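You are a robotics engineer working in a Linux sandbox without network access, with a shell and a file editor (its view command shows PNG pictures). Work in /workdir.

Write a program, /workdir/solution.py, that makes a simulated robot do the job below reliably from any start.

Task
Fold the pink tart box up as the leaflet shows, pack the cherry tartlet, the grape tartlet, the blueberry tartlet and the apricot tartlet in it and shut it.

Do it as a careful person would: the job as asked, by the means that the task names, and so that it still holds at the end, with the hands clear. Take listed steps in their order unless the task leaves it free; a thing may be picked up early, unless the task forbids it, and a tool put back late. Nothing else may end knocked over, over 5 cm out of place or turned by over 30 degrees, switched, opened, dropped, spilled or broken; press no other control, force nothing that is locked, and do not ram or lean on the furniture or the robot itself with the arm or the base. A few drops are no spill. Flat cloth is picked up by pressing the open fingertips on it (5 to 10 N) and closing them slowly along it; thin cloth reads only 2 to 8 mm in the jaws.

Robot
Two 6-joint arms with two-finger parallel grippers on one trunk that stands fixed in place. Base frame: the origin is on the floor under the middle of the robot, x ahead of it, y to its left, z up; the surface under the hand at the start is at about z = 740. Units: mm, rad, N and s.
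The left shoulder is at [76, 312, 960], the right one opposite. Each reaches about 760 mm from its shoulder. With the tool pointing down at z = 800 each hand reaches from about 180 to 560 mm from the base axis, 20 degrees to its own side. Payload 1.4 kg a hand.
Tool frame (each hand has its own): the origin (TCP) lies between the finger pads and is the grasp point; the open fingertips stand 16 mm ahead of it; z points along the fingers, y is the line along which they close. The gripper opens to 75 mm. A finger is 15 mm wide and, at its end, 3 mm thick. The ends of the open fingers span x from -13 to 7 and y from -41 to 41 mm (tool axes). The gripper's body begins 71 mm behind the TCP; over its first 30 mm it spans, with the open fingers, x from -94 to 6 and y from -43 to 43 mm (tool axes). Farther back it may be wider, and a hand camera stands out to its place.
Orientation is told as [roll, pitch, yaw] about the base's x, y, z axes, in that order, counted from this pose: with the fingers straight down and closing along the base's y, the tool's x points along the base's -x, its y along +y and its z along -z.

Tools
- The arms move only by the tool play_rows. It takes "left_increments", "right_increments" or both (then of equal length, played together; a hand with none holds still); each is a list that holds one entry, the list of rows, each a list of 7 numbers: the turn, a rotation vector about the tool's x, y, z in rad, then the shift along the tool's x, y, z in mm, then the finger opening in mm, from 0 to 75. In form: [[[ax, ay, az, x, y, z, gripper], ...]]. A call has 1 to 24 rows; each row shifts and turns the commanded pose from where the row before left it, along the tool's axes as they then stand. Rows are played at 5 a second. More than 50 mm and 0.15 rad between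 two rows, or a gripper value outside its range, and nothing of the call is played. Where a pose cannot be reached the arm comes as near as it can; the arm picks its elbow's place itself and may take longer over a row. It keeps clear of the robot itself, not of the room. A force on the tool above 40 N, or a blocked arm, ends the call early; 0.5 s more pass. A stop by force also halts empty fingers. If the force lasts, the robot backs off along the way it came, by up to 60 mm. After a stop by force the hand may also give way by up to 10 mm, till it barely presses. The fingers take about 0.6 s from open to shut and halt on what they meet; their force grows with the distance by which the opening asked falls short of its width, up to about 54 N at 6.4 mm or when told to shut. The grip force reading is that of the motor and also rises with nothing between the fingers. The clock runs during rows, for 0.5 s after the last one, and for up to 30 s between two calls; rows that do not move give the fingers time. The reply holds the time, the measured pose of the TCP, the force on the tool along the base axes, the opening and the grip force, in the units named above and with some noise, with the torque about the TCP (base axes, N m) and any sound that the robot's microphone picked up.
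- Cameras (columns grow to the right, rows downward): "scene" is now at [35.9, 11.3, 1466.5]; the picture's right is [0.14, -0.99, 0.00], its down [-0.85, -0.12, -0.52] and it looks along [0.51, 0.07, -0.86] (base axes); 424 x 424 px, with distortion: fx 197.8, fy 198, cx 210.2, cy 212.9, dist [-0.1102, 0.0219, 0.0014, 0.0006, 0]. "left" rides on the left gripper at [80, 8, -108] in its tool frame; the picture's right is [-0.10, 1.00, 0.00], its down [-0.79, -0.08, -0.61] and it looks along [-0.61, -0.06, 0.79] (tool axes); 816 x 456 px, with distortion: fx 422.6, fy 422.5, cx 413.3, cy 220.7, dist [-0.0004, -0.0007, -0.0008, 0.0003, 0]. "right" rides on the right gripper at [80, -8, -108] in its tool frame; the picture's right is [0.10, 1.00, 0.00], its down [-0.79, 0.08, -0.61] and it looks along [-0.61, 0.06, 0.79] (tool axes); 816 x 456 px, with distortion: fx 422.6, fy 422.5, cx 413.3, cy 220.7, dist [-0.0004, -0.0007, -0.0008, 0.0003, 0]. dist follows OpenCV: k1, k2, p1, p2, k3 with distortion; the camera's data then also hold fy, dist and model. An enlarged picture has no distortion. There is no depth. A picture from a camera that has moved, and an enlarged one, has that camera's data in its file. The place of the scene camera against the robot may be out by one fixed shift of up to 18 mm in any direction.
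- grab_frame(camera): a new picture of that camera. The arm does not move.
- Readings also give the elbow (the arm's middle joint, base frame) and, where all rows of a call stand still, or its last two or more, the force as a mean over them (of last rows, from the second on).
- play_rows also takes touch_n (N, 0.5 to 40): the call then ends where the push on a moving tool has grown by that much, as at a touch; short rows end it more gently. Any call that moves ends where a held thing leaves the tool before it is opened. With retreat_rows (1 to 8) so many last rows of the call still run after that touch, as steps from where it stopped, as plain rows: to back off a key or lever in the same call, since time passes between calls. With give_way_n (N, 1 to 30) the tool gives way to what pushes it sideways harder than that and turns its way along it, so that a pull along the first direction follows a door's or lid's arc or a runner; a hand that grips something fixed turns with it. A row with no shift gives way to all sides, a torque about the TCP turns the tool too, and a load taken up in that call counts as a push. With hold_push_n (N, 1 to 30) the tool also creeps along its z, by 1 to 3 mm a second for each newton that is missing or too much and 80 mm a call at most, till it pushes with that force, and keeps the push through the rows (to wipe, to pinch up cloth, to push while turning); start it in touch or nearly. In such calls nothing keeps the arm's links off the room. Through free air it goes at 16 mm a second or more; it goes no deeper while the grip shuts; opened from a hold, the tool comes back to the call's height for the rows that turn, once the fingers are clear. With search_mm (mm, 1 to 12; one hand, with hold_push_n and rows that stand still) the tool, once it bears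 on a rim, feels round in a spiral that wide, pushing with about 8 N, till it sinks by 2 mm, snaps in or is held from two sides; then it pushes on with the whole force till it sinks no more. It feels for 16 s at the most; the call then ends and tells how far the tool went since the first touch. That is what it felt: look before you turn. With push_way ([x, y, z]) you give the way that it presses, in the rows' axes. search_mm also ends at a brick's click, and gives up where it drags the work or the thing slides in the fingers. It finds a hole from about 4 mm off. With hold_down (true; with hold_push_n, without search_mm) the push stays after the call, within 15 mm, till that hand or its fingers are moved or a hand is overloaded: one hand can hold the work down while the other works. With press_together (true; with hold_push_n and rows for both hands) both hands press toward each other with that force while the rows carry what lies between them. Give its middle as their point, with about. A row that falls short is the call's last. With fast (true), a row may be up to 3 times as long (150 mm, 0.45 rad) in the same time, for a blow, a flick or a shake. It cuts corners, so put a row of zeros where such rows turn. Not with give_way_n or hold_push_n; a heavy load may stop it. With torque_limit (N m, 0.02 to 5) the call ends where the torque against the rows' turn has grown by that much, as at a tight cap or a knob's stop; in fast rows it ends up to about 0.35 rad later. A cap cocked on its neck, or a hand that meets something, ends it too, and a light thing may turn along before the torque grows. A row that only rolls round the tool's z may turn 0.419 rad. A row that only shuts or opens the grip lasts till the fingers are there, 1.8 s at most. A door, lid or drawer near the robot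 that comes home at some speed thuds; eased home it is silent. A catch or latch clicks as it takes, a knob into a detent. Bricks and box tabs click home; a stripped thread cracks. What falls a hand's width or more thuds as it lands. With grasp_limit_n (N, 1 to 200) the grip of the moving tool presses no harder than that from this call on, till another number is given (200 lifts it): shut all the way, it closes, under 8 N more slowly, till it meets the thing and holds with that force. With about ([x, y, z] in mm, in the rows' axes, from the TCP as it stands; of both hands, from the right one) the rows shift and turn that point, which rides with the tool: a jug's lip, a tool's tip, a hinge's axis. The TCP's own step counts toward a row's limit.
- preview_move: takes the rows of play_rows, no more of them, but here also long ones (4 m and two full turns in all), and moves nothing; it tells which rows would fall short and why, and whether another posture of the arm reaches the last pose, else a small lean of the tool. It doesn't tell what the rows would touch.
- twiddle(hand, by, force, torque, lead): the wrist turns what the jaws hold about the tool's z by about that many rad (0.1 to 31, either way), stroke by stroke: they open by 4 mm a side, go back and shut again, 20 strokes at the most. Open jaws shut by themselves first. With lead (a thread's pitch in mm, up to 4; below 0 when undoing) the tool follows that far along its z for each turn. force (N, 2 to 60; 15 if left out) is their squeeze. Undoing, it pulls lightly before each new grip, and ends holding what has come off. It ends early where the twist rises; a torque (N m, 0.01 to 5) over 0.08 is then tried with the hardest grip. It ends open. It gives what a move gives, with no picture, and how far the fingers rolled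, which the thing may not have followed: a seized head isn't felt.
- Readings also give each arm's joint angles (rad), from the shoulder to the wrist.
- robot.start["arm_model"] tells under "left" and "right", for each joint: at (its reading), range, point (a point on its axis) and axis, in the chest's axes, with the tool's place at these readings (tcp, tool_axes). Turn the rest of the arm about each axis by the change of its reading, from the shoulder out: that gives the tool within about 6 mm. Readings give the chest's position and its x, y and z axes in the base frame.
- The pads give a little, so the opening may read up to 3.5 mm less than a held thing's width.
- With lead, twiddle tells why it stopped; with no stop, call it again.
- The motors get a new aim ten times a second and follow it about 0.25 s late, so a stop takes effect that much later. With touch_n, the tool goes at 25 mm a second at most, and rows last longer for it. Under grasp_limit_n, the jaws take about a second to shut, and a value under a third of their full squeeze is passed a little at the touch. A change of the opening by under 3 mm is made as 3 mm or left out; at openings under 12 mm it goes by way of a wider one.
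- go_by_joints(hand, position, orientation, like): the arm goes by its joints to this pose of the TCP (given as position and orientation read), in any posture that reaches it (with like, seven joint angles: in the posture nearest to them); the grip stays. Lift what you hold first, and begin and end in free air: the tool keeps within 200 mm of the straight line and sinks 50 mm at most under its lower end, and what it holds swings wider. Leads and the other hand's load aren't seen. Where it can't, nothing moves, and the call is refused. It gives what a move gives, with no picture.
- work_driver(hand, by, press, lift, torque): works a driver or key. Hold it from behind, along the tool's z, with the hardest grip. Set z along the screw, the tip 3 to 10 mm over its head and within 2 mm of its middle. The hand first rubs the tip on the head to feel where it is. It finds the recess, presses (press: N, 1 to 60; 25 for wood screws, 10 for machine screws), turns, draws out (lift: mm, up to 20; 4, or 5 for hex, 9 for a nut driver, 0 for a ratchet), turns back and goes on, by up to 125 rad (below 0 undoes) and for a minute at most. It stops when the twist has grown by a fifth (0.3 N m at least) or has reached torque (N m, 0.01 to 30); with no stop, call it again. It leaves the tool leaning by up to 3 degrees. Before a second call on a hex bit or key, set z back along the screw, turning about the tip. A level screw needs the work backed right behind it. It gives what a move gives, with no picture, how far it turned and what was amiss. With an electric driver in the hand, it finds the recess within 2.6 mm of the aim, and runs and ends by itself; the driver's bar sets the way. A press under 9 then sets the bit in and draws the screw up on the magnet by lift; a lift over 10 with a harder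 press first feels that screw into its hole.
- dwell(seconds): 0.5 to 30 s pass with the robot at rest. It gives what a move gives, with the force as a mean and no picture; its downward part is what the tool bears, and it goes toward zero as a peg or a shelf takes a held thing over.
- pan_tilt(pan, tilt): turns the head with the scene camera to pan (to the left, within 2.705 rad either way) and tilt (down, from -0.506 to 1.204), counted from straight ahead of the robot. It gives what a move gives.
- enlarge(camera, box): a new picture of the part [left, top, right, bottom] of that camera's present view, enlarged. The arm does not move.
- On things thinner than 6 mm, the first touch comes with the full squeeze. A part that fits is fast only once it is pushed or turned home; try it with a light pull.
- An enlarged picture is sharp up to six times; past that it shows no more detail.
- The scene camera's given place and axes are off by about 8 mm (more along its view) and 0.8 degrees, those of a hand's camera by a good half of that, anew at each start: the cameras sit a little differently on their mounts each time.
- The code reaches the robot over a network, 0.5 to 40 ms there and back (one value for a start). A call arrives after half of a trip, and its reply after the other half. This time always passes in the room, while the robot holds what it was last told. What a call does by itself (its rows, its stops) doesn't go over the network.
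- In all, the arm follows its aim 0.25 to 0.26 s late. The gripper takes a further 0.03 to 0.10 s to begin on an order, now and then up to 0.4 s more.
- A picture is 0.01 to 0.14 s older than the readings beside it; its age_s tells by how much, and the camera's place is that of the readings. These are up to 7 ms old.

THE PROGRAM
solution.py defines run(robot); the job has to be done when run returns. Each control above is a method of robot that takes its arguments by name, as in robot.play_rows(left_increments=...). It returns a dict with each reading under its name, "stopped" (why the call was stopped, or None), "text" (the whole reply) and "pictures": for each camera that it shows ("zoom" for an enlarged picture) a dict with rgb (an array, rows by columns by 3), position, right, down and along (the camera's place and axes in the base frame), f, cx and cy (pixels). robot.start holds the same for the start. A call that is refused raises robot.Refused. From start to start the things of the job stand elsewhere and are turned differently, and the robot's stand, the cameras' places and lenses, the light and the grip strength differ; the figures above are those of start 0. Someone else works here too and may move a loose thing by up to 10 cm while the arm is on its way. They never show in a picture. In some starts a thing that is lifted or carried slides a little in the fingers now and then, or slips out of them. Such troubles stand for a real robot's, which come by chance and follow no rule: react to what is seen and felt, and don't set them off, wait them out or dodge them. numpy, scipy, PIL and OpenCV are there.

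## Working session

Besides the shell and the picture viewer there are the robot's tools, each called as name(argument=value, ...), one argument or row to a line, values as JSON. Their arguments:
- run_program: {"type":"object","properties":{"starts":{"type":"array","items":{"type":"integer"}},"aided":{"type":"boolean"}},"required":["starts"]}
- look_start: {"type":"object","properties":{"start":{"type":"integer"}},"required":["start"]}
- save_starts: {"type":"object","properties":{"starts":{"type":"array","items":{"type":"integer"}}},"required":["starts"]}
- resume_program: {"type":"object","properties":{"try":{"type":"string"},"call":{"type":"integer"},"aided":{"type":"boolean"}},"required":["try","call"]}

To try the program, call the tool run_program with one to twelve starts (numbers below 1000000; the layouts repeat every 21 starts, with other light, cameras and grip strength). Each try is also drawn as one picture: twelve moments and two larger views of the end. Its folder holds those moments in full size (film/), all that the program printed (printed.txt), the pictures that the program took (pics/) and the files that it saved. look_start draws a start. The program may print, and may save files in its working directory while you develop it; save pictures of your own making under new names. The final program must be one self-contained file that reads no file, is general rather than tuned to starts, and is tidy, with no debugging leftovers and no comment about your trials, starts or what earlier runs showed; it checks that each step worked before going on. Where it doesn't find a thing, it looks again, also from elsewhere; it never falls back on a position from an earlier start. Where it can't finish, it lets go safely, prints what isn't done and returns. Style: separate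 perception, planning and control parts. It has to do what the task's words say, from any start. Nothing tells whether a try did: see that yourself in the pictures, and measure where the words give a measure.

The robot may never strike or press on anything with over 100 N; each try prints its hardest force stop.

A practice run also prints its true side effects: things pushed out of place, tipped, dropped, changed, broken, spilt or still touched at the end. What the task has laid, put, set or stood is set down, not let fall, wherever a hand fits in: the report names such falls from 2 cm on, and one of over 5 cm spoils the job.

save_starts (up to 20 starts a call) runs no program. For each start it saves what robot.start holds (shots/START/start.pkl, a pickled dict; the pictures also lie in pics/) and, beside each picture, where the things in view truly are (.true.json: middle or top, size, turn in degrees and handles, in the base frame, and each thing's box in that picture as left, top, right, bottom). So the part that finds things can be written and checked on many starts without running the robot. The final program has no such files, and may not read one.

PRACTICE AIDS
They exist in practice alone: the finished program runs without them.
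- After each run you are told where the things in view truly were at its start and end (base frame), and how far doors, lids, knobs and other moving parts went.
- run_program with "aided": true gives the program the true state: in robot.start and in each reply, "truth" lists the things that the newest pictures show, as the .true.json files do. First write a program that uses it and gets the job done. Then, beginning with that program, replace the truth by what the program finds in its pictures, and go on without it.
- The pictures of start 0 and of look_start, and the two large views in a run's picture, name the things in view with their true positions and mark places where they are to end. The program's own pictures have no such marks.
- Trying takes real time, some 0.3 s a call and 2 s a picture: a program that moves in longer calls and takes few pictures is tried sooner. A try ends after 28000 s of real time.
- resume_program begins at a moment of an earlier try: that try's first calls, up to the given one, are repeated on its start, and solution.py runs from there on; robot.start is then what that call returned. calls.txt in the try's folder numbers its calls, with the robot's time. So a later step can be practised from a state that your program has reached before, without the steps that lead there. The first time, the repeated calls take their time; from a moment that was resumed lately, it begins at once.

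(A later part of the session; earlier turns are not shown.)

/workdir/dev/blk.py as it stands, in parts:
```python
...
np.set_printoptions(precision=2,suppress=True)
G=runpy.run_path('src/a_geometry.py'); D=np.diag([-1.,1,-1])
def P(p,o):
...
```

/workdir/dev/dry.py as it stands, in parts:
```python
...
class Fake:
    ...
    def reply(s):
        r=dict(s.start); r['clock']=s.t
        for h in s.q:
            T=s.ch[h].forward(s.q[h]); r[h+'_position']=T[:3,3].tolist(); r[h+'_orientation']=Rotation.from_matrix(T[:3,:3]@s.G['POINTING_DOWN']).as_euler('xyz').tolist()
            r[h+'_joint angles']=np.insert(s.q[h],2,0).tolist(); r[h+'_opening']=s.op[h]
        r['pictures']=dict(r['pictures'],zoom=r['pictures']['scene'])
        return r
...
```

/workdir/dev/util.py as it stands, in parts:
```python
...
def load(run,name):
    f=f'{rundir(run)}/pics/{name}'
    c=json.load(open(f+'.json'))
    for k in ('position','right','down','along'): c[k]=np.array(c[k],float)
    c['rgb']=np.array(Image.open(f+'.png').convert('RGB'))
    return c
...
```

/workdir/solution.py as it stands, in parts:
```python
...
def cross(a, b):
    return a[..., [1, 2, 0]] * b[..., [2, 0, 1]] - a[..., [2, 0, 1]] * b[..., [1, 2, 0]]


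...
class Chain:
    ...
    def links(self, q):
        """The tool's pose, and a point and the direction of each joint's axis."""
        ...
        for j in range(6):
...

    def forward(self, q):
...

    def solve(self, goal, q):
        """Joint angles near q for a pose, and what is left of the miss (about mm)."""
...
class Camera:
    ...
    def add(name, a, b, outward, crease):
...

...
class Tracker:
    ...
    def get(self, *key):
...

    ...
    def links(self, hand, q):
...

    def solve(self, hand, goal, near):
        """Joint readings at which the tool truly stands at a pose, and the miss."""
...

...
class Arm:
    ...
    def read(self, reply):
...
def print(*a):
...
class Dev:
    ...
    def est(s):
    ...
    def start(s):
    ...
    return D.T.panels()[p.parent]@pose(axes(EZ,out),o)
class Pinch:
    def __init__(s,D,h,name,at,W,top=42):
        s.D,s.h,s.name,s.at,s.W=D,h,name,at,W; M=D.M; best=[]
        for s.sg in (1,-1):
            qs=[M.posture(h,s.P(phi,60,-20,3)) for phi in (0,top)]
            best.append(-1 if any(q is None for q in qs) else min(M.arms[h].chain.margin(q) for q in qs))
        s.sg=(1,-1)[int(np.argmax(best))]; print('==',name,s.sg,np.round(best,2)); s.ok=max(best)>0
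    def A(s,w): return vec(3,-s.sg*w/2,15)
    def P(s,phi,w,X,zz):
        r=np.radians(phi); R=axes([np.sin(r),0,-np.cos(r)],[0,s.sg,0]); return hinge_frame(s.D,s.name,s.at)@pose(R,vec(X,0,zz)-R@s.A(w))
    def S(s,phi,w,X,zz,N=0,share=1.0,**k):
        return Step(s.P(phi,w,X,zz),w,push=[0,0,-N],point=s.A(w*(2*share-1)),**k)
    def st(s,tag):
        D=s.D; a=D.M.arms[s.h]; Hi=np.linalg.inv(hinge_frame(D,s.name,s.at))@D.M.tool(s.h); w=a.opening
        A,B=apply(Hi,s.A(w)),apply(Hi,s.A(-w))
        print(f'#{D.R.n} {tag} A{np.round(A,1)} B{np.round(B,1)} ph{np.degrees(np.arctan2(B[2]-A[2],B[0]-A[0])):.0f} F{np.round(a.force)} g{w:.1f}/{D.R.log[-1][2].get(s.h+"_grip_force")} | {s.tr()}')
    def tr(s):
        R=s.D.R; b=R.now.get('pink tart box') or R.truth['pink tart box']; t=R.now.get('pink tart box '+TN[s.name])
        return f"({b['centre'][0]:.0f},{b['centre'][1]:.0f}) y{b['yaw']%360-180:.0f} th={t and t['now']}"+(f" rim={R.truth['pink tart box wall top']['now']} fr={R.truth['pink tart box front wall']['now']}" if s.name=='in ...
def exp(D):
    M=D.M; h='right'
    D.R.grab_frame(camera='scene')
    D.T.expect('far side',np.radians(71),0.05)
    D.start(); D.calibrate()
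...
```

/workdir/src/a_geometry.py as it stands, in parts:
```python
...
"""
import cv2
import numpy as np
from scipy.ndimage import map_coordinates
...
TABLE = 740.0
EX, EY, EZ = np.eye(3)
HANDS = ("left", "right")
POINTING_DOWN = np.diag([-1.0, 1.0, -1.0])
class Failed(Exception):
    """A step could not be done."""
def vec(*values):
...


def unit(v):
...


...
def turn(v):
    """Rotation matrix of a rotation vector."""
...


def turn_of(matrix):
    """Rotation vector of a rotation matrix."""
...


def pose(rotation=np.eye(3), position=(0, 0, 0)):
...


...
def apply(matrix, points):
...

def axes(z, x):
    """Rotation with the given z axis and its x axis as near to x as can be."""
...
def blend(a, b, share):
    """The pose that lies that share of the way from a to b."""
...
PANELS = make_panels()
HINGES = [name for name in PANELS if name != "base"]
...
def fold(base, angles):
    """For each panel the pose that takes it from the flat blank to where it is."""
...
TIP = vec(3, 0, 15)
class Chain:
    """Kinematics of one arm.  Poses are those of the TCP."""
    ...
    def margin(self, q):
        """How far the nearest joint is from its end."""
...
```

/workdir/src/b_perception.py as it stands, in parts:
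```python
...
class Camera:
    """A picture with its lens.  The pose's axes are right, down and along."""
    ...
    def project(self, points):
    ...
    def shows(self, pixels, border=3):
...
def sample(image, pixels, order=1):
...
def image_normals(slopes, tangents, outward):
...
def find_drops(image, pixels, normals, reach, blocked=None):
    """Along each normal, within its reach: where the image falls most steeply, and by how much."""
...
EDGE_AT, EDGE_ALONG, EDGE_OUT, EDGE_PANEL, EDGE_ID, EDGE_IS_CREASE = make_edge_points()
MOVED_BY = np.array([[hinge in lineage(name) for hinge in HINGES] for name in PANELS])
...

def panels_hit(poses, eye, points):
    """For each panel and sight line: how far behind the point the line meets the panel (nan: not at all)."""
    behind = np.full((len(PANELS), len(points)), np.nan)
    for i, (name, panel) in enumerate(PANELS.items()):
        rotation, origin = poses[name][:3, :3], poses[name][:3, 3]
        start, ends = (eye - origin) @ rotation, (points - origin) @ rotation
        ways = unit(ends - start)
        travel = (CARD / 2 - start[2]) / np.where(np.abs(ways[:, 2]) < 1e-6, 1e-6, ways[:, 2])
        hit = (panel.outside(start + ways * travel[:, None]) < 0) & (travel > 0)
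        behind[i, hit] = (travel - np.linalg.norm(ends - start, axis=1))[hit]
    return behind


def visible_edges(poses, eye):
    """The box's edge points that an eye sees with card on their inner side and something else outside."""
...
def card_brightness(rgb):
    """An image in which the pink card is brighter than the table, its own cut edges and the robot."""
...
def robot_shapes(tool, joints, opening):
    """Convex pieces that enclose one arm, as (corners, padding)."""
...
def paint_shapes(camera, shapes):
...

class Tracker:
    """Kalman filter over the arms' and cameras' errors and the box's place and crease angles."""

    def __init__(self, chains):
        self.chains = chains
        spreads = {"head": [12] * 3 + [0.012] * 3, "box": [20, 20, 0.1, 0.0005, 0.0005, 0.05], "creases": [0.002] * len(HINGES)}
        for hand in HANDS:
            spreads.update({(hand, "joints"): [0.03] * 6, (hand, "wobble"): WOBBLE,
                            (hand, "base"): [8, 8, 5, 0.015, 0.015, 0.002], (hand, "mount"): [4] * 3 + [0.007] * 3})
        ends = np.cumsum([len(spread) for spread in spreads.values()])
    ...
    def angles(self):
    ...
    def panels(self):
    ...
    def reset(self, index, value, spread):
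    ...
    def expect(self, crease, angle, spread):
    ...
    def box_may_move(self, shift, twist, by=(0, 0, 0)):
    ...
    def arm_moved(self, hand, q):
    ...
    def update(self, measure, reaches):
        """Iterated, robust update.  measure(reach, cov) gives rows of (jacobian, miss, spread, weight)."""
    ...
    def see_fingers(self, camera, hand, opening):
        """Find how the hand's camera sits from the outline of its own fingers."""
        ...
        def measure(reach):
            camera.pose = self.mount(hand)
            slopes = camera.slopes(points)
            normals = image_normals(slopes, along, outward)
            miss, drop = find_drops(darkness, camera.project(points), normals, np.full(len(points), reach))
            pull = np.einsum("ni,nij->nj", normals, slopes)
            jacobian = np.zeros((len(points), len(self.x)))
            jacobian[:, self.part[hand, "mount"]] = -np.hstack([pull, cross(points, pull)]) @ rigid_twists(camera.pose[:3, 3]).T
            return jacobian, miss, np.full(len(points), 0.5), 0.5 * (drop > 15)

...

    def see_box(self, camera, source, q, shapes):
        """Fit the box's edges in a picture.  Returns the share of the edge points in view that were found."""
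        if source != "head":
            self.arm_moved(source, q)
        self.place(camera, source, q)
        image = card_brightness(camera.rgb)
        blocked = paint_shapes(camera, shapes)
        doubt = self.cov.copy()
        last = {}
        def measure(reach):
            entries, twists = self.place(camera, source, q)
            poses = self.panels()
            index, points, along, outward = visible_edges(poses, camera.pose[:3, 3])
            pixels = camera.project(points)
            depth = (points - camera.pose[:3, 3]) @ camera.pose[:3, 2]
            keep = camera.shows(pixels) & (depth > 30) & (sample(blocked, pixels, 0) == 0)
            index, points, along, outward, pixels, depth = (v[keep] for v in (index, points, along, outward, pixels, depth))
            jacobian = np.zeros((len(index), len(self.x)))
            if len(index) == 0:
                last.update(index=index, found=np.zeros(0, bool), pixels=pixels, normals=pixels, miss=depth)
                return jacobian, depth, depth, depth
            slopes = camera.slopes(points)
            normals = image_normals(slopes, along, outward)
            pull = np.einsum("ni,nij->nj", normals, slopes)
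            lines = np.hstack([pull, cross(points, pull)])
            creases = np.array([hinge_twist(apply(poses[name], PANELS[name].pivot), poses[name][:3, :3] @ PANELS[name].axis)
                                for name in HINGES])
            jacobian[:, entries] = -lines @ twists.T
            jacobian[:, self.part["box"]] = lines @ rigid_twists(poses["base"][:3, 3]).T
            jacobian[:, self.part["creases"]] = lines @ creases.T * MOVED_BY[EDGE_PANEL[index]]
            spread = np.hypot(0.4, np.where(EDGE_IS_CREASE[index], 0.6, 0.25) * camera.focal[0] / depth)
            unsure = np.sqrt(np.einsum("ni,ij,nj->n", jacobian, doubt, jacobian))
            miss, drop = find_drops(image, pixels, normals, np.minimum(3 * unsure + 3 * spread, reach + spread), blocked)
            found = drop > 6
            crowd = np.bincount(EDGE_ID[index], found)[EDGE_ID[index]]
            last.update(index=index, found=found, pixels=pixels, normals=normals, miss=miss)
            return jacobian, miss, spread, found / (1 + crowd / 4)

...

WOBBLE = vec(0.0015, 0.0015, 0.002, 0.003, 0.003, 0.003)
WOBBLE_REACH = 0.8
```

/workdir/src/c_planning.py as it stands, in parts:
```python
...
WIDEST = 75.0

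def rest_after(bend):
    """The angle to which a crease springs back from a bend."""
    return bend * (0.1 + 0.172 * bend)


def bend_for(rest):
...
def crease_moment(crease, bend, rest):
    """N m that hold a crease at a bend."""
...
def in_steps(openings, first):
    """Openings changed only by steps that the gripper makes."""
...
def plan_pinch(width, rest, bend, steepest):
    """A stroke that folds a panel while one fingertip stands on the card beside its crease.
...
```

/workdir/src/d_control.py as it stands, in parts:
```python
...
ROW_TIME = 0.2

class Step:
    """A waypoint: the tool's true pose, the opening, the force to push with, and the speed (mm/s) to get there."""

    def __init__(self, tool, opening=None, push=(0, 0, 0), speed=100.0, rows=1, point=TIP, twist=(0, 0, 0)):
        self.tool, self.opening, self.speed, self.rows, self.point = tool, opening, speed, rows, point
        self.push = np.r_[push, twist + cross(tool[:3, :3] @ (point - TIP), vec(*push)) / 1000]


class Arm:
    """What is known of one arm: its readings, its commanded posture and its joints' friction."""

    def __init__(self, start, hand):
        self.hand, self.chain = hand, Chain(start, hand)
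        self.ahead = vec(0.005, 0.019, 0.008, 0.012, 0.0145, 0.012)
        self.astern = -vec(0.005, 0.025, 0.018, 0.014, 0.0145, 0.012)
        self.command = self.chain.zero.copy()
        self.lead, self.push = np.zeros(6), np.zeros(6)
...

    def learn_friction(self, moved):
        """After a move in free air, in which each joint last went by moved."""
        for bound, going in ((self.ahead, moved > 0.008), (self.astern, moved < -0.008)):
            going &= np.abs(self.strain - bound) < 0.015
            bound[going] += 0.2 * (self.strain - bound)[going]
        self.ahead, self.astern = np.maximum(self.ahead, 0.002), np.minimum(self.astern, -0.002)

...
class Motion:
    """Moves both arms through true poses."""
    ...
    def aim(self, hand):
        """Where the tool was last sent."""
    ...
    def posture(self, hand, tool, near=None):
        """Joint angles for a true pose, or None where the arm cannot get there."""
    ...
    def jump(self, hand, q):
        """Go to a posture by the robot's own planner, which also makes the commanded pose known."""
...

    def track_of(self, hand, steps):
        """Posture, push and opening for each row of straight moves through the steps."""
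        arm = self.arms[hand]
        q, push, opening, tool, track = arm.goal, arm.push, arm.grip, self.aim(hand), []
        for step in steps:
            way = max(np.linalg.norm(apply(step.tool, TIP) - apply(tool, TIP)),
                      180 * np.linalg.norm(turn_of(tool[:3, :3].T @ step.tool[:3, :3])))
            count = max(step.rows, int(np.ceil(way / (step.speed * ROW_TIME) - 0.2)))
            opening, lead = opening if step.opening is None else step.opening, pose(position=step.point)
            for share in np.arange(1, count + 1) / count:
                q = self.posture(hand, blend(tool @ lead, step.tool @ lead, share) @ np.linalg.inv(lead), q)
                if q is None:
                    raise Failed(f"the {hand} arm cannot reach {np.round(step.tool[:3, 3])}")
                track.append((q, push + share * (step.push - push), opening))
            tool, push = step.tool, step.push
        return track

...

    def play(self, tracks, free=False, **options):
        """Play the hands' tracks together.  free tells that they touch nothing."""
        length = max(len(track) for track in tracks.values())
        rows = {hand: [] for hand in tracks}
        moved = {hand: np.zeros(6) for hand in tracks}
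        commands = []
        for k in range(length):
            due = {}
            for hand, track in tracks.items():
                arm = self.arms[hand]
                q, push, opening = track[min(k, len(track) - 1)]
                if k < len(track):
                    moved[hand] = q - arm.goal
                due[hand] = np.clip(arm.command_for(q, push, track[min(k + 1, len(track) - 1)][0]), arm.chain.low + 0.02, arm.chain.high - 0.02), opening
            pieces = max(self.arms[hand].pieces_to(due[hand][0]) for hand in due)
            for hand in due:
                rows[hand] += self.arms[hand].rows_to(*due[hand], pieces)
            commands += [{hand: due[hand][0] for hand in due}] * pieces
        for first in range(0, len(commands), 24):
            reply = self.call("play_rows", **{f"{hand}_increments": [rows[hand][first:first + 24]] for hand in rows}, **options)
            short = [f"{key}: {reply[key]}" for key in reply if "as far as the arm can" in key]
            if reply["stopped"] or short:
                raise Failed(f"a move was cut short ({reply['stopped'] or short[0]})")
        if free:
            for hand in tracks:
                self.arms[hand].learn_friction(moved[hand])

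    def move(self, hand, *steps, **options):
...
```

```bash
cd /workdir && python3 - <<'E'
import pickle,runpy,numpy as np,glob
np.set_printoptions(precision=2,suppress=True,linewidth=200)
G=runpy.run_path('runs/021_start3/solution.py')
st=pickle.load(open('shots/3/start.pkl','rb'))
log=pickle.load(open('runs/021_start3/log.pkl','rb'))
a=G['Arm'](st,'right'); ch=a.chain; cmd=None; out=[]
for n,k,e in log:
    if n=='go_by_joints' and k['hand']=='right': q=np.delete(k['like'],2); cmd=ch.forward(q)
    if n=='play_rows' and 'right_increments' in k:
        for row in k['right_increments'][0]:
            cmd=cmd@G['pose'](G['turn'](row[:3]),row[3:6]); q=ch.solve(cmd,q)[0]
        a.command=q; a.read(e); tau=-a.strain*G['STIFFNESS']
        tool,p,d=ch.links(a.motors); Jv=np.cross(d,tool[:3,3]-p)/1000
        full=np.linalg.solve(np.hstack([Jv,d]),tau); fo=np.linalg.lstsq(Jv,tau,rcond=None)[0]
        out.append(np.r_[a.force,e['right_wrist_torque'],full,fo])
out=np.array(out); print(out[:14])
print('full',(out[:,:6]-out[:,6:12]).std(0),'fo',(out[:,:3]-out[:,12:]).std(0),(out[:,:3]-out[:,12:]).mean(0))
seen=set()
for f in sorted(glob.glob('runs/*/log.pkl')):
    for it in pickle.load(open(f,'rb')):
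        e=it[-1] if isinstance(it[-1],dict) else {}
        s=e.get('stopped')
        if s and s[:30] not in seen: seen.add(s[:30]); print(f,s)
        for key in e:
            if key not in seen and not key.startswith(('left_','right_')): seen.add(key); print('KEY',key,str(e[key])[:120])
E
```

```text
[[ -4.    -1.6   -0.1   -0.07   0.05   0.   -11.94  -1.78  -0.31   0.33  -2.83  -0.25  -4.16  -1.34   4.32]
 [  4.7    0.9   -1.7    0.03   0.06  -0.01   7.86   2.69  -0.72  -0.63   2.03  -0.28   3.85   0.62  -4.53]
 [ -3.4    0.6    0.8   -0.06  -0.06   0.04  -7.53   0.82   1.12  -0.38  -1.8   -0.6   -2.77  -0.61   3.55]
 [ -4.5    1.7    0.9   -0.05  -0.03   0.03  -7.72   0.92   0.99  -0.35  -1.8   -0.72  -2.99  -0.8    3.48]
 [  0.8    0.2   -2.6    0.08  -0.04  -0.03   2.87   0.81  -4.99  -0.03   0.61  -0.12   1.19   0.64  -6.27]
 [ -7.7   -2.6    0.6    0.04  -0.01  -0.02 -21.49  -7.22  -1.59   1.82  -5.26   0.66  -3.69  -1.05   3.56]
 [  0.    -0.9    1.5    0.02   0.07   0.02   1.55   0.1    3.81   0.13   0.47   0.03   0.23  -0.     3.52]
 [  0.6    0.6   22.7   -0.08   0.99   0.02   1.42  -0.18  22.8    0.17   1.    -0.01  -1.44  -0.62  22.27]
 [  4.7    1.2   17.4   -0.06   0.83   0.02  21.95   6.67  16.45  -1.78   6.    -0.78   2.59   0.07  13.41]
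 [  3.8    1.3   17.9   -0.04   0.79   0.01  10.74   3.21  16.56  -0.88   3.2   -0.35   0.56  -0.13  14.89]
 [  0.7   -0.5   16.5   -0.03   0.59   0.02   5.92   1.35  16.59  -0.42   1.95  -0.16  -0.17  -0.48  15.54]
 [ -0.5    1.6   20.2    0.05   0.33  -0.04  -3.77  -3.63  23.94   0.87   0.33   0.64  -3.69  -1.44  23.18]
 [ -0.9    0.6   23.1    0.04   0.38   0.05  -3.75  -3.26  26.24   0.78   0.62   0.64  -4.21  -1.2   24.95]
 [ -2.1   -0.7   22.6    0.01   0.38   0.16  -0.67  -0.8   25.01   0.22   0.95   0.29  -2.04  -0.15  23.23]]
full [5.3  2.53 1.58 0.8  1.84 0.43] fo [2.69 1.31 2.49] [-0.25  0.18  0.19]
KEY stopped None
KEY clock 1.2
KEY chest position [0.0, -0.1, 960.0]
KEY chest axes [[1.0, 0.0001, 0.0], [-0.0001, 1.0, 0.0], [0.0, 0.0, 1.0]]
KEY head pan, tilt [0.316, 1.091]
KEY truth [{'name': 'pink tart box', 'centre': [410.0, -92.0, 742.0], 'size': [163.0, 173.0, 3.0], 'yaw': -180.0, 'tilt': 0, 'foot
KEY taken 
KEY 2.58 times; it has an f, cx and cy of its own 
KEY 4.36 times; it has an f, cx and cy of its own 
KEY right joints allow a turn about the tool's z of [1.571, -2.618]
KEY left joints allow a turn about the tool's z of [2.618, -1.571]
KEY 2.55 times; it has an f, cx and cy of its own 
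KEY 4.32 times; it has an f, cx and cy of its own 
KEY 4.34 times; it has an f, cx and cy of its own 
KEY right hand out of reach, approached as far as the arm can row 3 (row 3: the arm would meet the other arm; short by 4.0 mm and 0.0 rad)
KEY 4.35 times; it has an f, cx and cy of its own 
KEY 2.59 times; it has an f, cx and cy of its own 
KEY left hand out of reach, approached as far as the arm can row 15 (row 15: the arm would meet the other arm; short by 7.0 mm and 0.07 rad)
KEY 5.80 times; it has an f, cx and cy of its own 
KEY 5.73 times; it has an f, cx and cy of its own 
runs/019_start7/log.pkl stopped in row 3 (right hand): the held thing left the tool; the commanded pose is now the measured one
KEY stopped in row 3 (right hand) the held thing left the tool; the commanded pose is now the measured one
KEY 2.57 times; it has an f, cx and cy of its own 
KEY 2.56 times; it has an f, cx and cy of its own 
runs/022_start7/log.pkl stopped in row 1 (right hand): the arm was blocked (hand on something outside); the commanded pose is now the measured one
KEY stops so far 1
KEY stopped in row 1 (right hand) the arm was blocked (hand on something outside); the commanded pose is now the measured one
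runs/023_start10/log.pkl stopped in row 8 (right hand): the arm was blocked (hand on something outside); the commanded pose is now the measured one
KEY stopped in row 8 (right hand) the arm was blocked (hand on something outside); the commanded pose is now the measured one
```

```bash
cd /workdir && mkdir -p bak && cp -r src bak/src_0 && python3 - <<'E'
import re
p='src/b_perception.py'; s=open(p).read()
old=s[s.index('    def see_box('):s.index('            jacobian = np.zeros((len(index), len(self.x)))\n            if len(index) == 0:')]
new='''    def edges_in_view(self, camera, poses, blocked, panels):
        """Of the chosen panels' edge points that the camera sees: index, place, pixel, normal, slopes and depth."""
        index, points, along, outward = visible_edges(poses, camera.pose[:3, 3])
        pixels = camera.project(points)
        depth = (points - camera.pose[:3, 3]) @ camera.pose[:3, 2]
        keep = panels[EDGE_PANEL[index]] & camera.shows(pixels) & (depth > 30) & (sample(blocked, pixels, 0) == 0)
        slopes = camera.slopes(points[keep])
        return index[keep], points[keep], pixels[keep], image_normals(slopes, along[keep], outward[keep]), slopes, depth[keep]

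    def choose(self, camera, blocked, candidates):
        """Of several settings of some creases, the one whose edges the picture bears out best, and how well."""
        image, scores = card_brightness(camera.rgb), []
        for candidate in candidates:
            poses = fold(self.box(), {**self.angles(), **candidate})
            index, _, pixels, normals, _, depth = self.edges_in_view(camera, poses, blocked, moved_by(candidate))
            drop = find_drops(image, pixels, normals, 0.8 + 0.7 * camera.focal[0] / depth, blocked)[1] if len(index) else depth
            scores.append((np.minimum(drop / 14, 1) - 0.4).sum())
        self.last_scores = np.array(scores)
        best = np.convolve(scores, [0.25, 0.5, 0.25], "same").argmax()
        return candidates[best], scores[best]

    def see_box(self, camera, source, q, blocked, ignore=()):
        """Fit the box's edges in a picture.  Returns the share and number of the edge points in view that fit."""
        image = card_brightness(camera.rgb)
        doubt = self.cov.copy()
        last = {}

        def measure(reach):
            entries, twists = self.place(camera, source, q)
            poses = self.panels()
            index, points, pixels, normals, slopes, depth = self.edges_in_view(camera, poses, blocked, ~moved_by(ignore))
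'''
s=s.replace(old,new)
s=s.replace('''            slopes = camera.slopes(points)
            normals = image_normals(slopes, along, outward)
            pull = np.einsum("ni,nij->nj", normals, slopes)
            lines =''','''            pull = np.einsum("ni,nij->nj", normals, slopes)
            lines =''')
s=s.replace('''def panels_hit(''','''def moved_by(creases):
    """Which panels these creases move."""
    return MOVED_BY[:, [HINGES.index(crease) for crease in creases]].any(1)


def panels_hit(''')
s=s.replace('''

WOBBLE = vec(0.0015, 0.0015, 0.002, 0.003, 0.003, 0.003)
WOBBLE_REACH = 0.8
''','')
s=s.replace('''class Tracker:
''','''def top_view(camera, corner, size, scale, height=TABLE):
    """The picture laid onto a level plane: rows run along x from the corner, columns along y."""
    grid = np.indices((size[0] // scale, size[1] // scale)).transpose(1, 2, 0) * scale + corner
    pixels = camera.project(np.dstack([grid, np.full(grid.shape[:2], height)])).astype(np.float32)
    return cv2.remap(camera.rgb, pixels[..., 0], pixels[..., 1], cv2.INTER_LINEAR).astype(np.float32)


def find_blank(camera):
    """Place and turn of the flat blank on the table, and how well a pink patch there has its shape (up to 1)."""
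    corner, scale, half = vec(-250, -1000), 4, 95
    view = top_view(camera, corner, (1300, 2000), scale)
    pink = np.clip(((view[..., 2] - view[..., 1]) / (view.sum(2) + 60) + 0.03) / 0.03, 0, 1) * (view[..., 0] > 1.08 * view[..., 1])
    found = []
    for yaw in np.radians(np.arange(-180, 180, 4)):
        shape = np.zeros((2 * half + 1, 2 * half + 1), np.float32)
        for panel in PANELS.values():
            cv2.fillPoly(shape, [np.round(panel.outline @ turn(EZ * yaw)[:2, :2].T / scale + half).astype(np.int32)[:, ::-1]], 1)
        ring = cv2.dilate(shape, np.ones((13, 13))) - shape
        _, score, _, (column, row) = cv2.minMaxLoc(cv2.matchTemplate(pink, shape / shape.sum() - ring / ring.sum(), cv2.TM_CCORR))
        found.append((score, *(corner + scale * (vec(row, column) + half)), yaw))
    score, *place = max(found)
    return place, score


WOBBLE = vec(0.0015, 0.0015, 0.002, 0.003, 0.003, 0.003)
WOBBLE_REACH = 0.8


class Tracker:
''')
s+='''

class Eyes:
    """Takes the pictures and keeps the tracker up to date with them."""

    def __init__(self, robot, arms, tracker):
        self.robot, self.arms, self.tracker = robot, arms, tracker
        self.wide = None

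    def turn_head(self, point):
        """Face a point of the table and return the whole view."""
        self.robot.pan_tilt(pan=float(np.arctan2(point[1], point[0])), tilt=1.05)
        self.wide = Camera(self.robot.grab_frame(camera="scene")["pictures"]["scene"])
        return self.wide

    def zoom(self, point, radius):
        """The head's enlarged view of what lies within a radius of a point."""
        half = max(36, radius * self.wide.focal[0] / ((point - self.wide.pose[:3, 3]) @ self.wide.pose[:3, 2]))
        middle = np.clip(self.wide.project(point), half, len(self.wide.rgb) - 1 - half)
        box = [int(v) for v in (*(middle - half), *(middle + half))]
        camera = Camera(self.robot.enlarge(camera="scene", box=box)["pictures"]["zoom"])
        self.tracker.place(camera, "head")
        return camera

    def hand_view(self, hand):
        camera = Camera(self.robot.grab_frame(camera=hand)["pictures"][hand])
        self.tracker.arm_moved(hand, self.arms[hand].q)
        self.tracker.place(camera, hand, self.arms[hand].q)
        return camera

    def robot_mask(self, camera, source):
        shapes = []
        for hand, arm in self.arms.items():
            own = robot_shapes(*self.tracker.links(hand, arm.q)[:2], arm.opening)
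            shapes += own if hand != source else own[:1] + own[-2:]
        return paint_shapes(camera, shapes)

    def fit(self, camera, source, candidates=()):
        """Update the box from a picture.  Candidates are possible settings of creases whose angles are open."""
        tracker, q = self.tracker, None if source == "head" else self.arms[source].q
        blocked = self.robot_mask(camera, source)
        if candidates:
            doubt = tracker.cov.copy()
            tracker.see_box(camera, source, q, blocked, ignore=candidates[0])
            tracker.cov = doubt
            for crease, angle in tracker.choose(camera, blocked, candidates)[0].items():
                tracker.expect(crease, angle, 0.04)
        return tracker.see_box(camera, source, q, blocked)

    def look(self, hand, candidates=()):
        return self.fit(self.hand_view(hand), hand, candidates)

    def look_from_head(self, point=(0, 0, 0), radius=190, candidates=()):
        return self.fit(self.zoom(apply(self.tracker.box(), point), radius), "head", candidates)

    def check_mount(self, hand):
        camera = self.hand_view(hand)
        self.tracker.see_fingers(camera, hand, self.arms[hand].opening)
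        self.tracker.place(camera, hand, self.arms[hand].q)
        return self.fit(camera, hand)
'''
open(p,'w').write(s)

p='src/d_control.py'; s=open(p).read()
s=s.replace('''    def learn_friction(''','''    def halt(self, command):
        """Take note that a call was cut short at this commanded posture."""
        self.command, self.goal, self.lead, self.push = command.copy(), self.q.copy(), np.zeros(6), np.zeros(6)

    def learn_friction(''')
old=s[s.index('    def track_of('):s.index('    def play(')]
new='''    def end_of(self, hand, track):
        arm = self.arms[hand]
        return track[-1] if track else (arm.goal, arm.push, arm.grip)

    def track_of(self, hand, steps, after=()):
        """Posture, push and opening for each row of straight moves through the steps."""
        track = list(after)
        q, push, opening = self.end_of(hand, track)
        tool = self.tracker.links(hand, q)[0]
        for step in steps:
            lead = pose(position=step.point)
            way = max(np.linalg.norm(apply(step.tool, step.point) - apply(tool, step.point)),
                      180 * np.linalg.norm(turn_of(tool[:3, :3].T @ step.tool[:3, :3])))
            count = max(step.rows, int(np.ceil(way / (step.speed * ROW_TIME) - 0.2)))
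            opening = opening if step.opening is None else step.opening
            for share in np.arange(1, count + 1) / count:
                q = self.posture(hand, blend(tool @ lead, step.tool @ lead, share) @ np.linalg.inv(lead), q)
                if q is None:
                    raise Failed(f"the {hand} arm cannot reach {np.round(step.tool[:3, 3])}")
                track.append((q, push + share * (step.push - push), opening))
            tool, push = step.tool, step.push
        return track

    def swing_of(self, hand, q, opening=None, after=()):
        """The track of a move by the joints, easing off at its end."""
        chain, (first, _, grip) = self.arms[hand].chain, self.end_of(hand, after)
        way = np.linalg.norm(chain.forward(q)[:3, 3] - chain.forward(first)[:3, 3])
        count = int(max(way / 32, np.abs(q - first).max() / 0.11)) + 2
        shares = 1 - (1 - np.arange(1, count + 1) / count) ** 1.3
        return [*after, *((first + share * (q - first), np.zeros(6), grip if opening is None else opening) for share in shares)]

    def travel(self, hand, tool, opening=None, clear=75.0):
        """Go to a pose through free air, crossing with the fingertips at least that high over the table."""
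        def over(place):
            lowest = min(apply(place, TIP + s * EY * WIDEST / 2)[2] for s in (1, -1))
            return pose(position=EZ * max(TABLE + clear - lowest, 0)) @ place

        q = self.posture(hand, over(tool))
        if q is None:
            raise Failed(f"the {hand} arm cannot reach {np.round(tool[:3, 3])}")
        now = self.aim(hand)
        track = self.track_of(hand, [] if np.allclose(over(now), now, atol=5) else [Step(over(now))])
        track = self.swing_of(hand, q, opening, track)
        self.play({hand: self.track_of(hand, [] if np.allclose(over(tool), tool) else [Step(tool, speed=80)], track)}, free=True)

'''
s=s.replace(old,new)
old=s[s.index('            short = [f"{key}'):s.index('        if free:')]
new='''            short = [reply[key] for key in reply if "as far as the arm can" in key]
            if reply["stopped"] or short:
                for hand in rows:
                    row = first + int(re.search(r"\\d+", short[0]).group()) - 1 if short else None
                    self.arms[hand].halt(self.arms[hand].motors if reply["stopped"] else commands[row][hand])
                raise Failed(f"a move was cut short ({reply['stopped'] or short[0]})")
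'''
s=s.replace(old,new)
# Step moves to the planning part
step=s[s.index('class Step:'):s.index('class Arm:')]
s=s.replace(step,'')
open(p,'w').write(s)

p='src/c_planning.py'; s=open(p).read()
s=s.replace('def rest_after(',step+'''def pointing(frame, place, z, x, point=TIP):
    """The pose that has a point of the tool at a place, with the tool's axes as given, all in a frame."""
    rotation = axes(z, x)
    return frame @ pose(rotation, np.asarray(place, float) - rotation @ point)


def rest_after(''',1)
s+='''

class Pinch:
    """Poses of a hand astride a crease: x runs outwards from the crease, z up from the table.

    The foot is the fingertip that stands inside the crease; a tilt raises the other one.
    """

    def __init__(self, poses, crease, along, side):
        panel = PANELS[crease]
        origin = panel.pivot * [1, 1, 0] + np.abs(panel.axis) * along
        self.frame, self.side = poses[panel.parent] @ pose(axes(EZ, cross(EZ, panel.axis)), origin), side

    def foot(self, opening):
        return TIP - self.side * EY * opening / 2

    def tool(self, tilt, opening, x, z):
        return pointing(self.frame, (x, 0, z), (np.sin(tilt), 0, -np.cos(tilt)), self.side * EY, self.foot(opening))

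    def step(self, tilt, opening, x, z, press=0.0, moment=0.0, **how):
        return Step(self.tool(tilt, opening, x, z), opening, -press * EZ, point=self.foot(opening),
                    twist=-moment * self.frame[:3, 1], **how)
'''
open(p,'w').write(s)
p='src/a_geometry.py'; s=open(p).read()
s=s.replace('import cv2\n','import re\n\nimport cv2\n')
open(p,'w').write(s)
E
cat > src/e_job.py <<'E'


# ======================================================================================
# The job
# ======================================================================================

PARKED = {hand: pose(turn([0, -0.1, 0]) @ POINTING_DOWN, (230, s * 430, 950)) for hand, s in (("left", 1), ("right", -1))}
VIEWS = {"right": [((-60, -60, 100), (0.1, 0.1, -1), (-1, 0, 0)), ((-40, 0, 70), (0.3, 0.2, -1), (-0.3, -1, 0)),
                   ((-60, -20, 70), (0.1, 0.3, -1), (-0.5, 1, 0))],
         "left": [((-40, 100, 100), (0.3, -0.3, -1), (-1, 0.3, 0)), ((-40, 70, 70), (0.3, -0.5, -1), (0, 1, 0)),
                  ((-60, 80, 70), (0.4, -0.3, -1), (-1, -0.4, 0))]}


def settings(creases, low, high):
    """Candidate angles of creases that bend alike."""
    return [dict.fromkeys(creases, angle) for angle in np.arange(low, high, 0.035 / len(creases))]


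class Job:
    def __init__(self, robot):
        self.motion = Motion(robot)
        self.arms, self.tracker = self.motion.arms, self.motion.tracker
        self.eyes = Eyes(robot, self.arms, self.tracker)

    def at(self, place, z, x, point=TIP):
        return pointing(self.tracker.box(), place, z, x, point)

    def angle(self, *creases):
        return sum(self.tracker.angles()[crease] for crease in creases)

    def park(self, hand):
        self.motion.travel(hand, PARKED[hand])

    def recover(self, hand):
        """After a move that was cut short: let go, rise, and make the commanded pose known again."""
        motion, arm = self.motion, self.arms[hand]
        tool = motion.tool(hand)
        motion.move(hand, Step(pose(position=EZ * 8) @ tool, min(WIDEST, arm.opening + 15), rows=3),
                    Step(pose(position=EZ * 80) @ tool), grasp_limit_n=200)
        motion.jump(hand, arm.goal)

    # ---- getting ready ----

    def find_box(self):
        for hand in HANDS:
            self.motion.jump(hand, self.motion.posture(hand, PARKED[hand]))
        for point in ((400, -40), (400, -300), (400, 300)):
            place, score = find_blank(self.eyes.turn_head(point))
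            if score > 0.6:
                self.tracker.reset(self.tracker.part["box"][[0, 1, 5]], place, [15, 15, 0.05])
                self.eyes.look_from_head((0, -70, 0), 300)
                if self.eyes.look_from_head((0, 20, 0))[0] > 0.6:
                    return
        raise Failed("the flat box was not found")

    def calibrate(self, hand):
        """Learn an arm's errors from several views of the box."""
        for k, view in enumerate(VIEWS[hand]):
            self.motion.travel(hand, self.at(*view), WIDEST)
            self.eyes.look(hand) if k else self.eyes.check_mount(hand)

    def slide_box(self):
        """Draw the blank to where the hands reach all its creases."""
        motion = self.motion
        x, y = self.tracker.box()[:2, 3]
        goal = pose(position=(np.clip(x, 380, 390), min(y, -195), TABLE))
        for _ in range(4):
            box = self.tracker.box()
            way = goal[:3, 3] - box[:3, 3]
            if np.linalg.norm(way) < 12 and abs(turn_of(box[:3, :3])[2]) < 0.05:
                return
            first, last, above = (pointing(frame, (-40, -60, z), -EZ, -EX) for frame, z in ((box, 3), (goal, 3), (box, 14)))
            motion.travel("right", above, WIDEST)
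            motion.move("right", Step(first, speed=30), Step(first, push=-8 * EZ, rows=3))
            before = motion.tool("right")
            motion.move("right", Step(last, push=3 * unit(way) - 8 * EZ, speed=70), Step(last, push=-8 * EZ))
            after = motion.tool("right")
            motion.move("right", Step(pose(position=EZ * 3) @ after, rows=2), Step(pose(position=EZ * 80) @ after))
            moved = after @ np.linalg.inv(before) @ box
            twist = turn_of(moved[:3, :3] @ box[:3, :3].T)[2]
            self.tracker.box_may_move(8, 0.05, by=(*(moved - box)[:2, 3], twist))
            self.park("right")
            self.eyes.look_from_head((0, -70, 0), 300)
        raise Failed("the flat box could not be drawn into reach")

    # ---- folding with one hand ----

    def pinch_side(self, crease, along):
        """Which way round the right hand stands at a crease, and how far it can tilt there."""
        choices = []
        for side in (1, -1):
            pinch = Pinch(self.tracker.panels(), crease, along, side)
            for tilt in np.arange(0, 0.9, 0.04):
                q = self.motion.posture("right", pinch.tool(tilt, 60, -28, 3))
                if q is None or self.arms["right"].chain.margin(q) < 0.12:
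                    break
                choices.append((tilt, self.arms["right"].chain.margin(q), side))
        if not choices:
            raise Failed(f"the {crease} is out of reach")
        steepest, _, side = max(choices)
        return side, steepest

    def prise(self, pinch, width, steepest):
        """Pinch a flat panel between its edge and a fingertip behind its crease, and tilt it up."""
        motion, arm, press, top = self.motion, self.arms["right"], 20, min(steepest, 0.66)
        opening = min(WIDEST, width + 21)

        def flat(x, width, opening, rows):
            return Step(pinch.tool(-0.06, width, x, 3.5), opening, -press * EZ, rows=rows, point=pinch.foot(width - 15))

        motion.move("right", pinch.step(-0.05, opening, -13, 14, speed=60), pinch.step(-0.06, opening, -13, 2, speed=20),
                    flat(-13, opening, opening, 3))
        motion.move("right", flat(-9, opening - 8, 0, 7), grasp_limit_n=20)
        opening = arm.opening
        x = apply(np.linalg.inv(pinch.frame) @ motion.tool("right"), pinch.foot(opening))[0]
        motion.move("right", Step(pinch.tool(top, opening, x, 5), 0, -press * EZ, rows=6, point=pinch.foot(opening)))
        opening = arm.opening
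        motion.move("right", pinch.step(top, opening, x, 6), pinch.step(top, opening, x, 16),
                    pinch.step(top, min(WIDEST, opening + 20), x, 18, rows=2),
                    pinch.step(top / 2, WIDEST, x - 10, 60), grasp_limit_n=200)

    def stroke(self, pinch, crease, width, rest, bend, steepest):
        """Bend a panel that already stands off the table, and ease it back."""
        motion, press = self.motion, 16
        foot, rows = plan_pinch(width, rest, bend, steepest)
        tilt = rows[0][0]
        steps = [pinch.step(tilt, opening, -foot, 3.5, press, speed=300,
                            moment=crease_moment(crease, angle, rest) * (1 + foot * np.cos(angle) / lever))
                 for tilt, opening, angle, lever in rows]
        motion.move("right", pinch.step(tilt, WIDEST, 6 - foot, 16, speed=70), pinch.step(tilt, WIDEST, -foot, 9, speed=30),
                    pinch.step(tilt, WIDEST, -foot, 3.5, speed=25), pinch.step(tilt, WIDEST, -foot, 3.5, press, rows=3))
        for step, opening in zip(steps, in_steps([row[1] for row in rows], WIDEST)):
            step.opening = opening
        motion.move("right", *steps)
        left = rest_after(rows[-1][2])
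        back = [pinch.step(tilt, min(WIDEST, opening + 8), -foot, 3.5, press, speed=300)
                for tilt, opening, angle, _ in rows[-2::-2] if angle > left]
        tilt = np.interp(left, [row[2] for row in rows], [row[0] for row in rows])
        motion.move("right", *back, pinch.step(tilt, WIDEST, -foot, 3.5, press, speed=300, rows=2),
                    pinch.step(tilt, WIDEST, -foot, 6, rows=2), pinch.step(tilt, WIDEST, 3 - foot, 16),
                    pinch.step(tilt / 2, WIDEST, 3 - foot, 60))

    def crease(self, crease, along, width, wanted):
        """Bend a panel in stages until it rests at about the wanted angle."""
        side, steepest = self.pinch_side(crease, along)
        candidates = ()
        for _ in range(9):
            self.motion.travel("right", Pinch(self.tracker.panels(), crease, along, side).tool(0, WIDEST, -22, 78), WIDEST)
            self.eyes.look("right", candidates)
            rest, pinch = self.angle(crease), Pinch(self.tracker.panels(), crease, along, side)
            if rest > wanted - 0.12:
                return
            try:
                if rest < 0.11:
                    self.prise(pinch, width, steepest)
                else:
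                    self.stroke(pinch, crease, width, rest, bend_for(wanted), steepest)
            except Failed as trouble:
                print(f"{crease}: {trouble}")
                self.recover("right")
            self.tracker.box_may_move(6, 0.04)
            candidates = settings([crease], rest - 0.1, 2.1)
        raise Failed(f"the {crease} does not stay up")
E
cat > dev/dbg.py <<'E'


# ---- development only ----
import pickle, time, os, builtins, sys, traceback
def print(*a):
    with open('out.txt','a') as f: builtins.print(*a,file=f)
TN={'near side':'right side','far side':'left side','near front ear':'right front ear','far front ear':'left front ear','near back ear':'right back ear','far back ear':'left back ear','front':'front wall','rim':'wall top','inner':'inner wall','back':'back wall','lid':'lid','flap':'lid flap','near wing':'right lid wing','far wing':'left lid wing'}
def ab(n): return ''.join(w[0] for w in n.split()).upper() if ' ' in n else n
class Log:
    def __init__(s,robot):
        s.r=robot; s.log=[]; s.start=robot.start; s.Refused=robot.Refused; s.truth={}; s.clock=0; s.n=0; s.take(robot.start); s.said={}; s.last={}
    def take(s,r):
        s.now={t['name']:t for t in r.get('truth') or []}; s.truth.update(s.now); s.clock=r.get('clock',s.clock); s.last=r
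    def __getattr__(s,n):
        f=getattr(s.r,n)
        def g(**k):
            r=f(**k); s.take(r); s.n+=1
            s.log.append((n,k,{a:b for a,b in r.items() if a not in('pictures','text')}))
            for a in r:
                if 'sound' in a or 'heard' in a or 'click' in a: print('   SOUND',s.n,a,r[a])
            return r
        return g
    def ang(s,k):
        t=s.truth.get('pink tart box '+TN[k]); return t['now'] if t else np.nan
    def tr(s,full=False):
        """what changed in the truth"""
        b=s.now.get('pink tart box'); o=''
        if b:
            t=f"({b['centre'][0]:.0f},{b['centre'][1]:.0f},{b['centre'][2]-740:.0f})y{(b['yaw']%360)-180:.0f}"+(f"t{b['tilt']}" if b['tilt'] else '')
            if full or t!=s.said.get('box'): o=t+' '
            s.said['box']=t
        for k,v in TN.items():
            t=s.now.get('pink tart box '+v)
            if t and (abs(t['now']-s.said.get(k,0))>0.9 or full and abs(t['now'])>1): o+=f"{ab(k)}={t['now']:.0f} "; s.said[k]=t['now']
        return o
def overlay(T,cam,name):
    im=np.ascontiguousarray(cam.rgb.copy()); f=T.last_fit
    for p,ok in zip(f['pixels'],f['fits']): cv2.circle(im,tuple(np.round(p).astype(int)),1,(0,255,0) if ok else (0,0,255),-1)
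    cv2.imwrite(name+'.jpg',im[...,::-1],[cv2.IMWRITE_JPEG_QUALITY,88])
def caller():
    for f in traceback.extract_stack()[::-1]:
        if f.name not in ('caller','play','move','fit','look','look_from_head','check_mount','dplay','dfit'): return f.name
def state_of(J):
    return dict(T={k:v for k,v in J.tracker.__dict__.items() if k!='chains'},arms={h:{k:v for k,v in a.__dict__.items() if k!='chain'} for h,a in J.arms.items()},wide=J.eyes.wide and J.eyes.wide.__dict__,
                chains={h:a.chain.__dict__ for h,a in J.arms.items()},job={k:v for k,v in J.__dict__.items() if k not in('motion','arms','tracker','eyes','R')})
def restore(J,s):
    J.tracker.__dict__.update(s['T']); J.__dict__.update(s['job'])
    for h,a in J.arms.items(): a.__dict__.update(s['arms'][h]); a.chain.__dict__.update(s['chains'][h])
    J.eyes.wide=Camera.__new__(Camera); J.eyes.wide.__dict__.update(s['wide'])
def mark(J,tag=''):
    R=J.R; pickle.dump(dict(state_of(J),n=R.n,truth=R.truth,clock=R.clock),open(f'cp{R.n}.pkl','wb')); print(f'== CP {R.n} t={R.clock:.0f} {tag} | {R.tr(True)}')
def resumed(J):
    """load the checkpoint that belongs to this moment"""
    import glob
    R=J.R
    if R.clock<1: return None
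    for f in sorted(glob.glob('/workdir/runs/*/cp*.pkl'),reverse=True):
        s=pickle.load(open(f,'rb'))
        if abs(s['clock']-R.clock)<0.35 and abs(s['arms']['right']['opening']-R.start['right_opening'])<1 and np.abs(np.array(R.start['right_joint angles'])[Chain.USED]-s['arms']['right']['motors']).max()<0.004:
            restore(J,s); R.n=s['n']; R.truth={**s['truth'],**R.truth}; print('resumed',f); return s['n']
    raise SystemExit('no checkpoint')
def instrument(J,R):
    J.R=R; M,E,T=J.motion,J.eyes,J.tracker; play,fit=M.play,E.fit; dry=type(R.r).__name__=='Fake'
    def dplay(tracks,free=False,**k):
        try: play(tracks,free,**k)
        finally:
            t=R.tr()
            if not free or t:
                o=f'#{R.n} {caller()}'
                for h in tracks:
                    a=M.arms[h]; Bi=np.linalg.inv(T.box()); to=Bi@M.tool(h); w=a.opening
                    tips=sorted((apply(to,TIP+s*EY*w/2) for s in (1,-1)),key=lambda p:np.linalg.norm(p[:2]-[0,-100]))
                    f=lambda v:'['+' '.join(f'{x:.0f}' for x in v)+']'
                    o+=f" {h[0]}"+(f(tips[0])+f(tips[1]) if w>8 else f(apply(to,TIP)))+f" e{f(apply(to,TIP)-apply(Bi@M.aim(h),TIP))} F{f(a.force)} g{w:.0f}/{R.last.get(h+'_grip_force',0):.0f}"
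                print(o,'|',t)
    def dfit(cam,source,candidates=()):
        if dry:
            for k in (candidates[0] if candidates else ()): T.expect(k,DRY(k,T.angles()[k]),0.01)
            return 1,100
        pickle.dump(dict(state_of(J),cam=dict(cam.__dict__,rgb=cv2.imencode('.png',cam.rgb)[1]),source=source,candidates=candidates,truth={k:R.ang(k) for k in TN},box=R.truth.get('pink tart box')),open(f'look{R.n:04d}.pkl','wb'))
        t0=time.process_time(); r=fit(cam,source,candidates); overlay(T,cam,f'o{R.n:04d}_{source}'); b=T.get('box')
        bad=' '.join(f'{ab(k)}={np.degrees(v):.0f}/{R.ang(k):.0f}' for k,v in T.angles().items() if (candidates and k in candidates[0]) or abs(np.degrees(v)-R.ang(k))>3)
        tb=R.truth.get('pink tart box'); e=f"err({b[0]-tb['centre'][0]:.0f},{b[1]-tb['centre'][1]:.0f},{np.degrees(b[5])-(tb['yaw']%360-180):.0f})" if tb else f'est({b[0]:.0f},{b[1]:.0f},{np.degrees(b[5]):.0f})'
        print(f'  look#{R.n} {source[0]} {r[0]:.2f} {r[1]} {e} {bad}'+(f' score{T.last_scores.max():.0f}' if candidates else ''))
        return r
    M.play,E.fit=dplay,dfit
    if dry: T.see_fingers=lambda *a: 1
def DRY(k,a): return min(1.6,a*3+0.13)
def run(robot):
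    np.set_printoptions(precision=2,suppress=True,linewidth=200)
    R=Log(robot); J=Job(R); instrument(J,R)
    try: exp(J,resumed(J))
    except Failed as e:
        print('FAILED',e,[f.name+':'+str(f.lineno) for f in traceback.extract_tb(e.__traceback__)][1:]); 
        if type(robot).__name__=='Fake': raise
    finally: pickle.dump(R.log,open('log.pkl','wb')); print('END',R.n,R.clock,R.tr(True))
E
cat > dev/e.py <<'E'
def exp(J,n):
    J.find_box(); J.calibrate('right'); J.slide_box(); mark(J,'slid')
    for name,along,width,wanted in (('far side',0,48.8,1.5),('near side',0,48.8,1.5),('far wing',-230,41.3,1.72),('near wing',-230,41.3,1.72),('flap',0,41.5,1.72)):
        try: J.crease(name,along,width,wanted)
        except Failed as e: print('FAILED',e)
        mark(J,name)
E
cat > mk.sh <<'E'
#!/bin/bash
cd /workdir; cat src/[a-z]_*.py dev/dbg.py dev/e.py > solution.py; python3 solution.py; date
E
./mk.sh; cat > tmp/t.py <<'E'
import runpy,pickle,json,numpy as np,time
G=runpy.run_path('/workdir/solution.py')
for n in range(20):
    st=pickle.load(open(f'/workdir/shots/{n}/start.pkl','rb')); t=time.time()
    print(n,*[np.round(v,2) for v in G['find_blank'](G['Camera'](st['pictures']['scene']))],round(time.time()-t,1))
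E
python3 tmp/t.py
```

```text
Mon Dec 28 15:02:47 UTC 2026
0 [ 362. -204.    0.] 0.79 0.2
1 [ 442. -168.    0.] 0.16 0.2
2 [ 4.18e+02 -1.32e+02 -7.00e-02] 0.11 0.1
3 [ 414. -192.    0.] 0.77 0.2
4 [ 410. -240.    0.] 0.83 0.2
5 [ 478. -272.    0.] 0.56 0.1
6 [430. -92.   0.] 0.67 0.2
7 [ 358. -176.    0.] 0.75 0.1
8 [ 442. -164.    0.] 0.65 0.2
9 [450. -92.   0.] 0.44 0.2
10 [ 402. -188.    0.] 0.71 0.2
11 [ 366. -168.    0.] 0.25 0.2
12 [ 526. -156.    0.] 0.29 0.2
13 [ 502. -120.    0.] 0.32 0.2
14 [ 414. -236.    0.] 0.66 0.1
15 [ 530. -196.    0.] 0.28 0.1
16 [ 5.34e+02 -1.44e+02 -7.00e-02] 0.61 0.1
17 [ 462. -164.    0.] 0.18 0.1
18 [ 446. -148.    0.] 0.75 0.2
19 [ 478. -200.    0.] 0.41 0.2
```

```bash
cd /workdir && cat > tmp/t.py <<'E'
import runpy,pickle,json,numpy as np,time,cv2
np.set_printoptions(precision=2,suppress=True)
G=runpy.run_path('/workdir/solution.py')
ims=[]
for n in range(20):
    st=pickle.load(open(f'/workdir/shots/{n}/start.pkl','rb')); t=json.load(open(f'/workdir/shots/{n}/pics/000_scene.true.json')); t=t if isinstance(t,list) else [v for v in t.values() if isinstance(v,list)][0]
    b=[x for x in t if x['name']=='pink tart box'][0]['centre']
    v=G['top_view'](G['Camera'](st['pictures']['scene']),np.array([b[0]-240,b[1]-420]),(480,1000),4)+4
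    f=np.log(v[...,2]/v[...,1]); r=np.log(v[...,0]/v[...,1])
    box=(slice(40,65),slice(30,130)); tab=(slice(60,100),slice(162,175))
    print(n,np.percentile(f[box],[20,50,80]),np.percentile(f[tab],[20,50,80]),np.percentile(r[box],[20,50,80]),np.percentile(r[tab],[20,50,80]))
    ims.append(np.clip(v,0,255).astype(np.uint8)[::-1,::-1])
cv2.imwrite('tmp/a.png',np.vstack([np.hstack(ims[i:i+5]) for i in range(0,20,5)])[...,::-1])
E
python3 tmp/t.py
```

```text
0 [-0.02 -0.01  0.03] [-0.37 -0.32 -0.27] [0.25 0.3  0.38] [0.17 0.19 0.24]
1 [-0.13 -0.09 -0.08] [-0.26 -0.23 -0.21] [0.21 0.24 0.27] [0.08 0.1  0.12]
2 [-0.15 -0.11 -0.08] [-0.24 -0.23 -0.22] [0.23 0.32 0.37] [0.17 0.19 0.2 ]
3 [0.01 0.03 0.14] [-0.26 -0.25 -0.23] [0.28 0.3  0.41] [0.15 0.17 0.18]
4 [0.02 0.03 0.07] [-0.25 -0.23 -0.21] [0.25 0.26 0.32] [0.14 0.15 0.16]
5 [-0.02  0.    0.02] [-0.12 -0.1  -0.08] [0.12 0.31 0.36] [0.   0.   0.02]
6 [-0.01  0.01  0.02] [-0.26 -0.24 -0.23] [0.26 0.27 0.3 ] [0.13 0.14 0.15]
7 [-0.01  0.02  0.06] [-0.17 -0.14 -0.12] [0.24 0.32 0.42] [0.1  0.11 0.12]
8 [-0.03 -0.01  0.01] [-0.12 -0.11 -0.1 ] [0.2  0.32 0.34] [0.05 0.07 0.08]
9 [-0.05 -0.02  0.  ] [-0.09 -0.07 -0.05] [0.2  0.37 0.43] [0.   0.   0.02]
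10 [-0.02 -0.02  0.02] [-0.26 -0.24 -0.2 ] [0.34 0.37 0.38] [0.16 0.18 0.21]
11 [-0.12 -0.1  -0.04] [-0.31 -0.27 -0.26] [0.29 0.31 0.33] [0.13 0.14 0.15]
12 [-0.17 -0.09 -0.06] [-0.26 -0.21 -0.15] [0.18 0.23 0.31] [0.12 0.15 0.19]
13 [-0.09 -0.06 -0.03] [-0.24 -0.22 -0.2 ] [0.08 0.2  0.25] [0.12 0.13 0.14]
14 [-0.03 -0.02  0.05] [-0.32 -0.3  -0.28] [0.26 0.29 0.36] [0.14 0.16 0.19]
15 [-0.08 -0.07 -0.05] [-0.19 -0.18 -0.17] [0.23 0.3  0.34] [0.14 0.15 0.17]
16 [0.   0.04 0.04] [-0.18 -0.16 -0.15] [0.14 0.2  0.22] [0.09 0.09 0.1 ]
17 [-0.12 -0.11 -0.09] [-0.38 -0.35 -0.33] [0.37 0.4  0.42] [0.18 0.2  0.22]
18 [0.01 0.01 0.03] [-0.18 -0.16 -0.15] [0.24 0.28 0.29] [0.13 0.14 0.15]
19 [-0.07 -0.06 -0.03] [-0.23 -0.21 -0.2 ] [0.18 0.22 0.26] [0.05 0.08 0.1 ]
```

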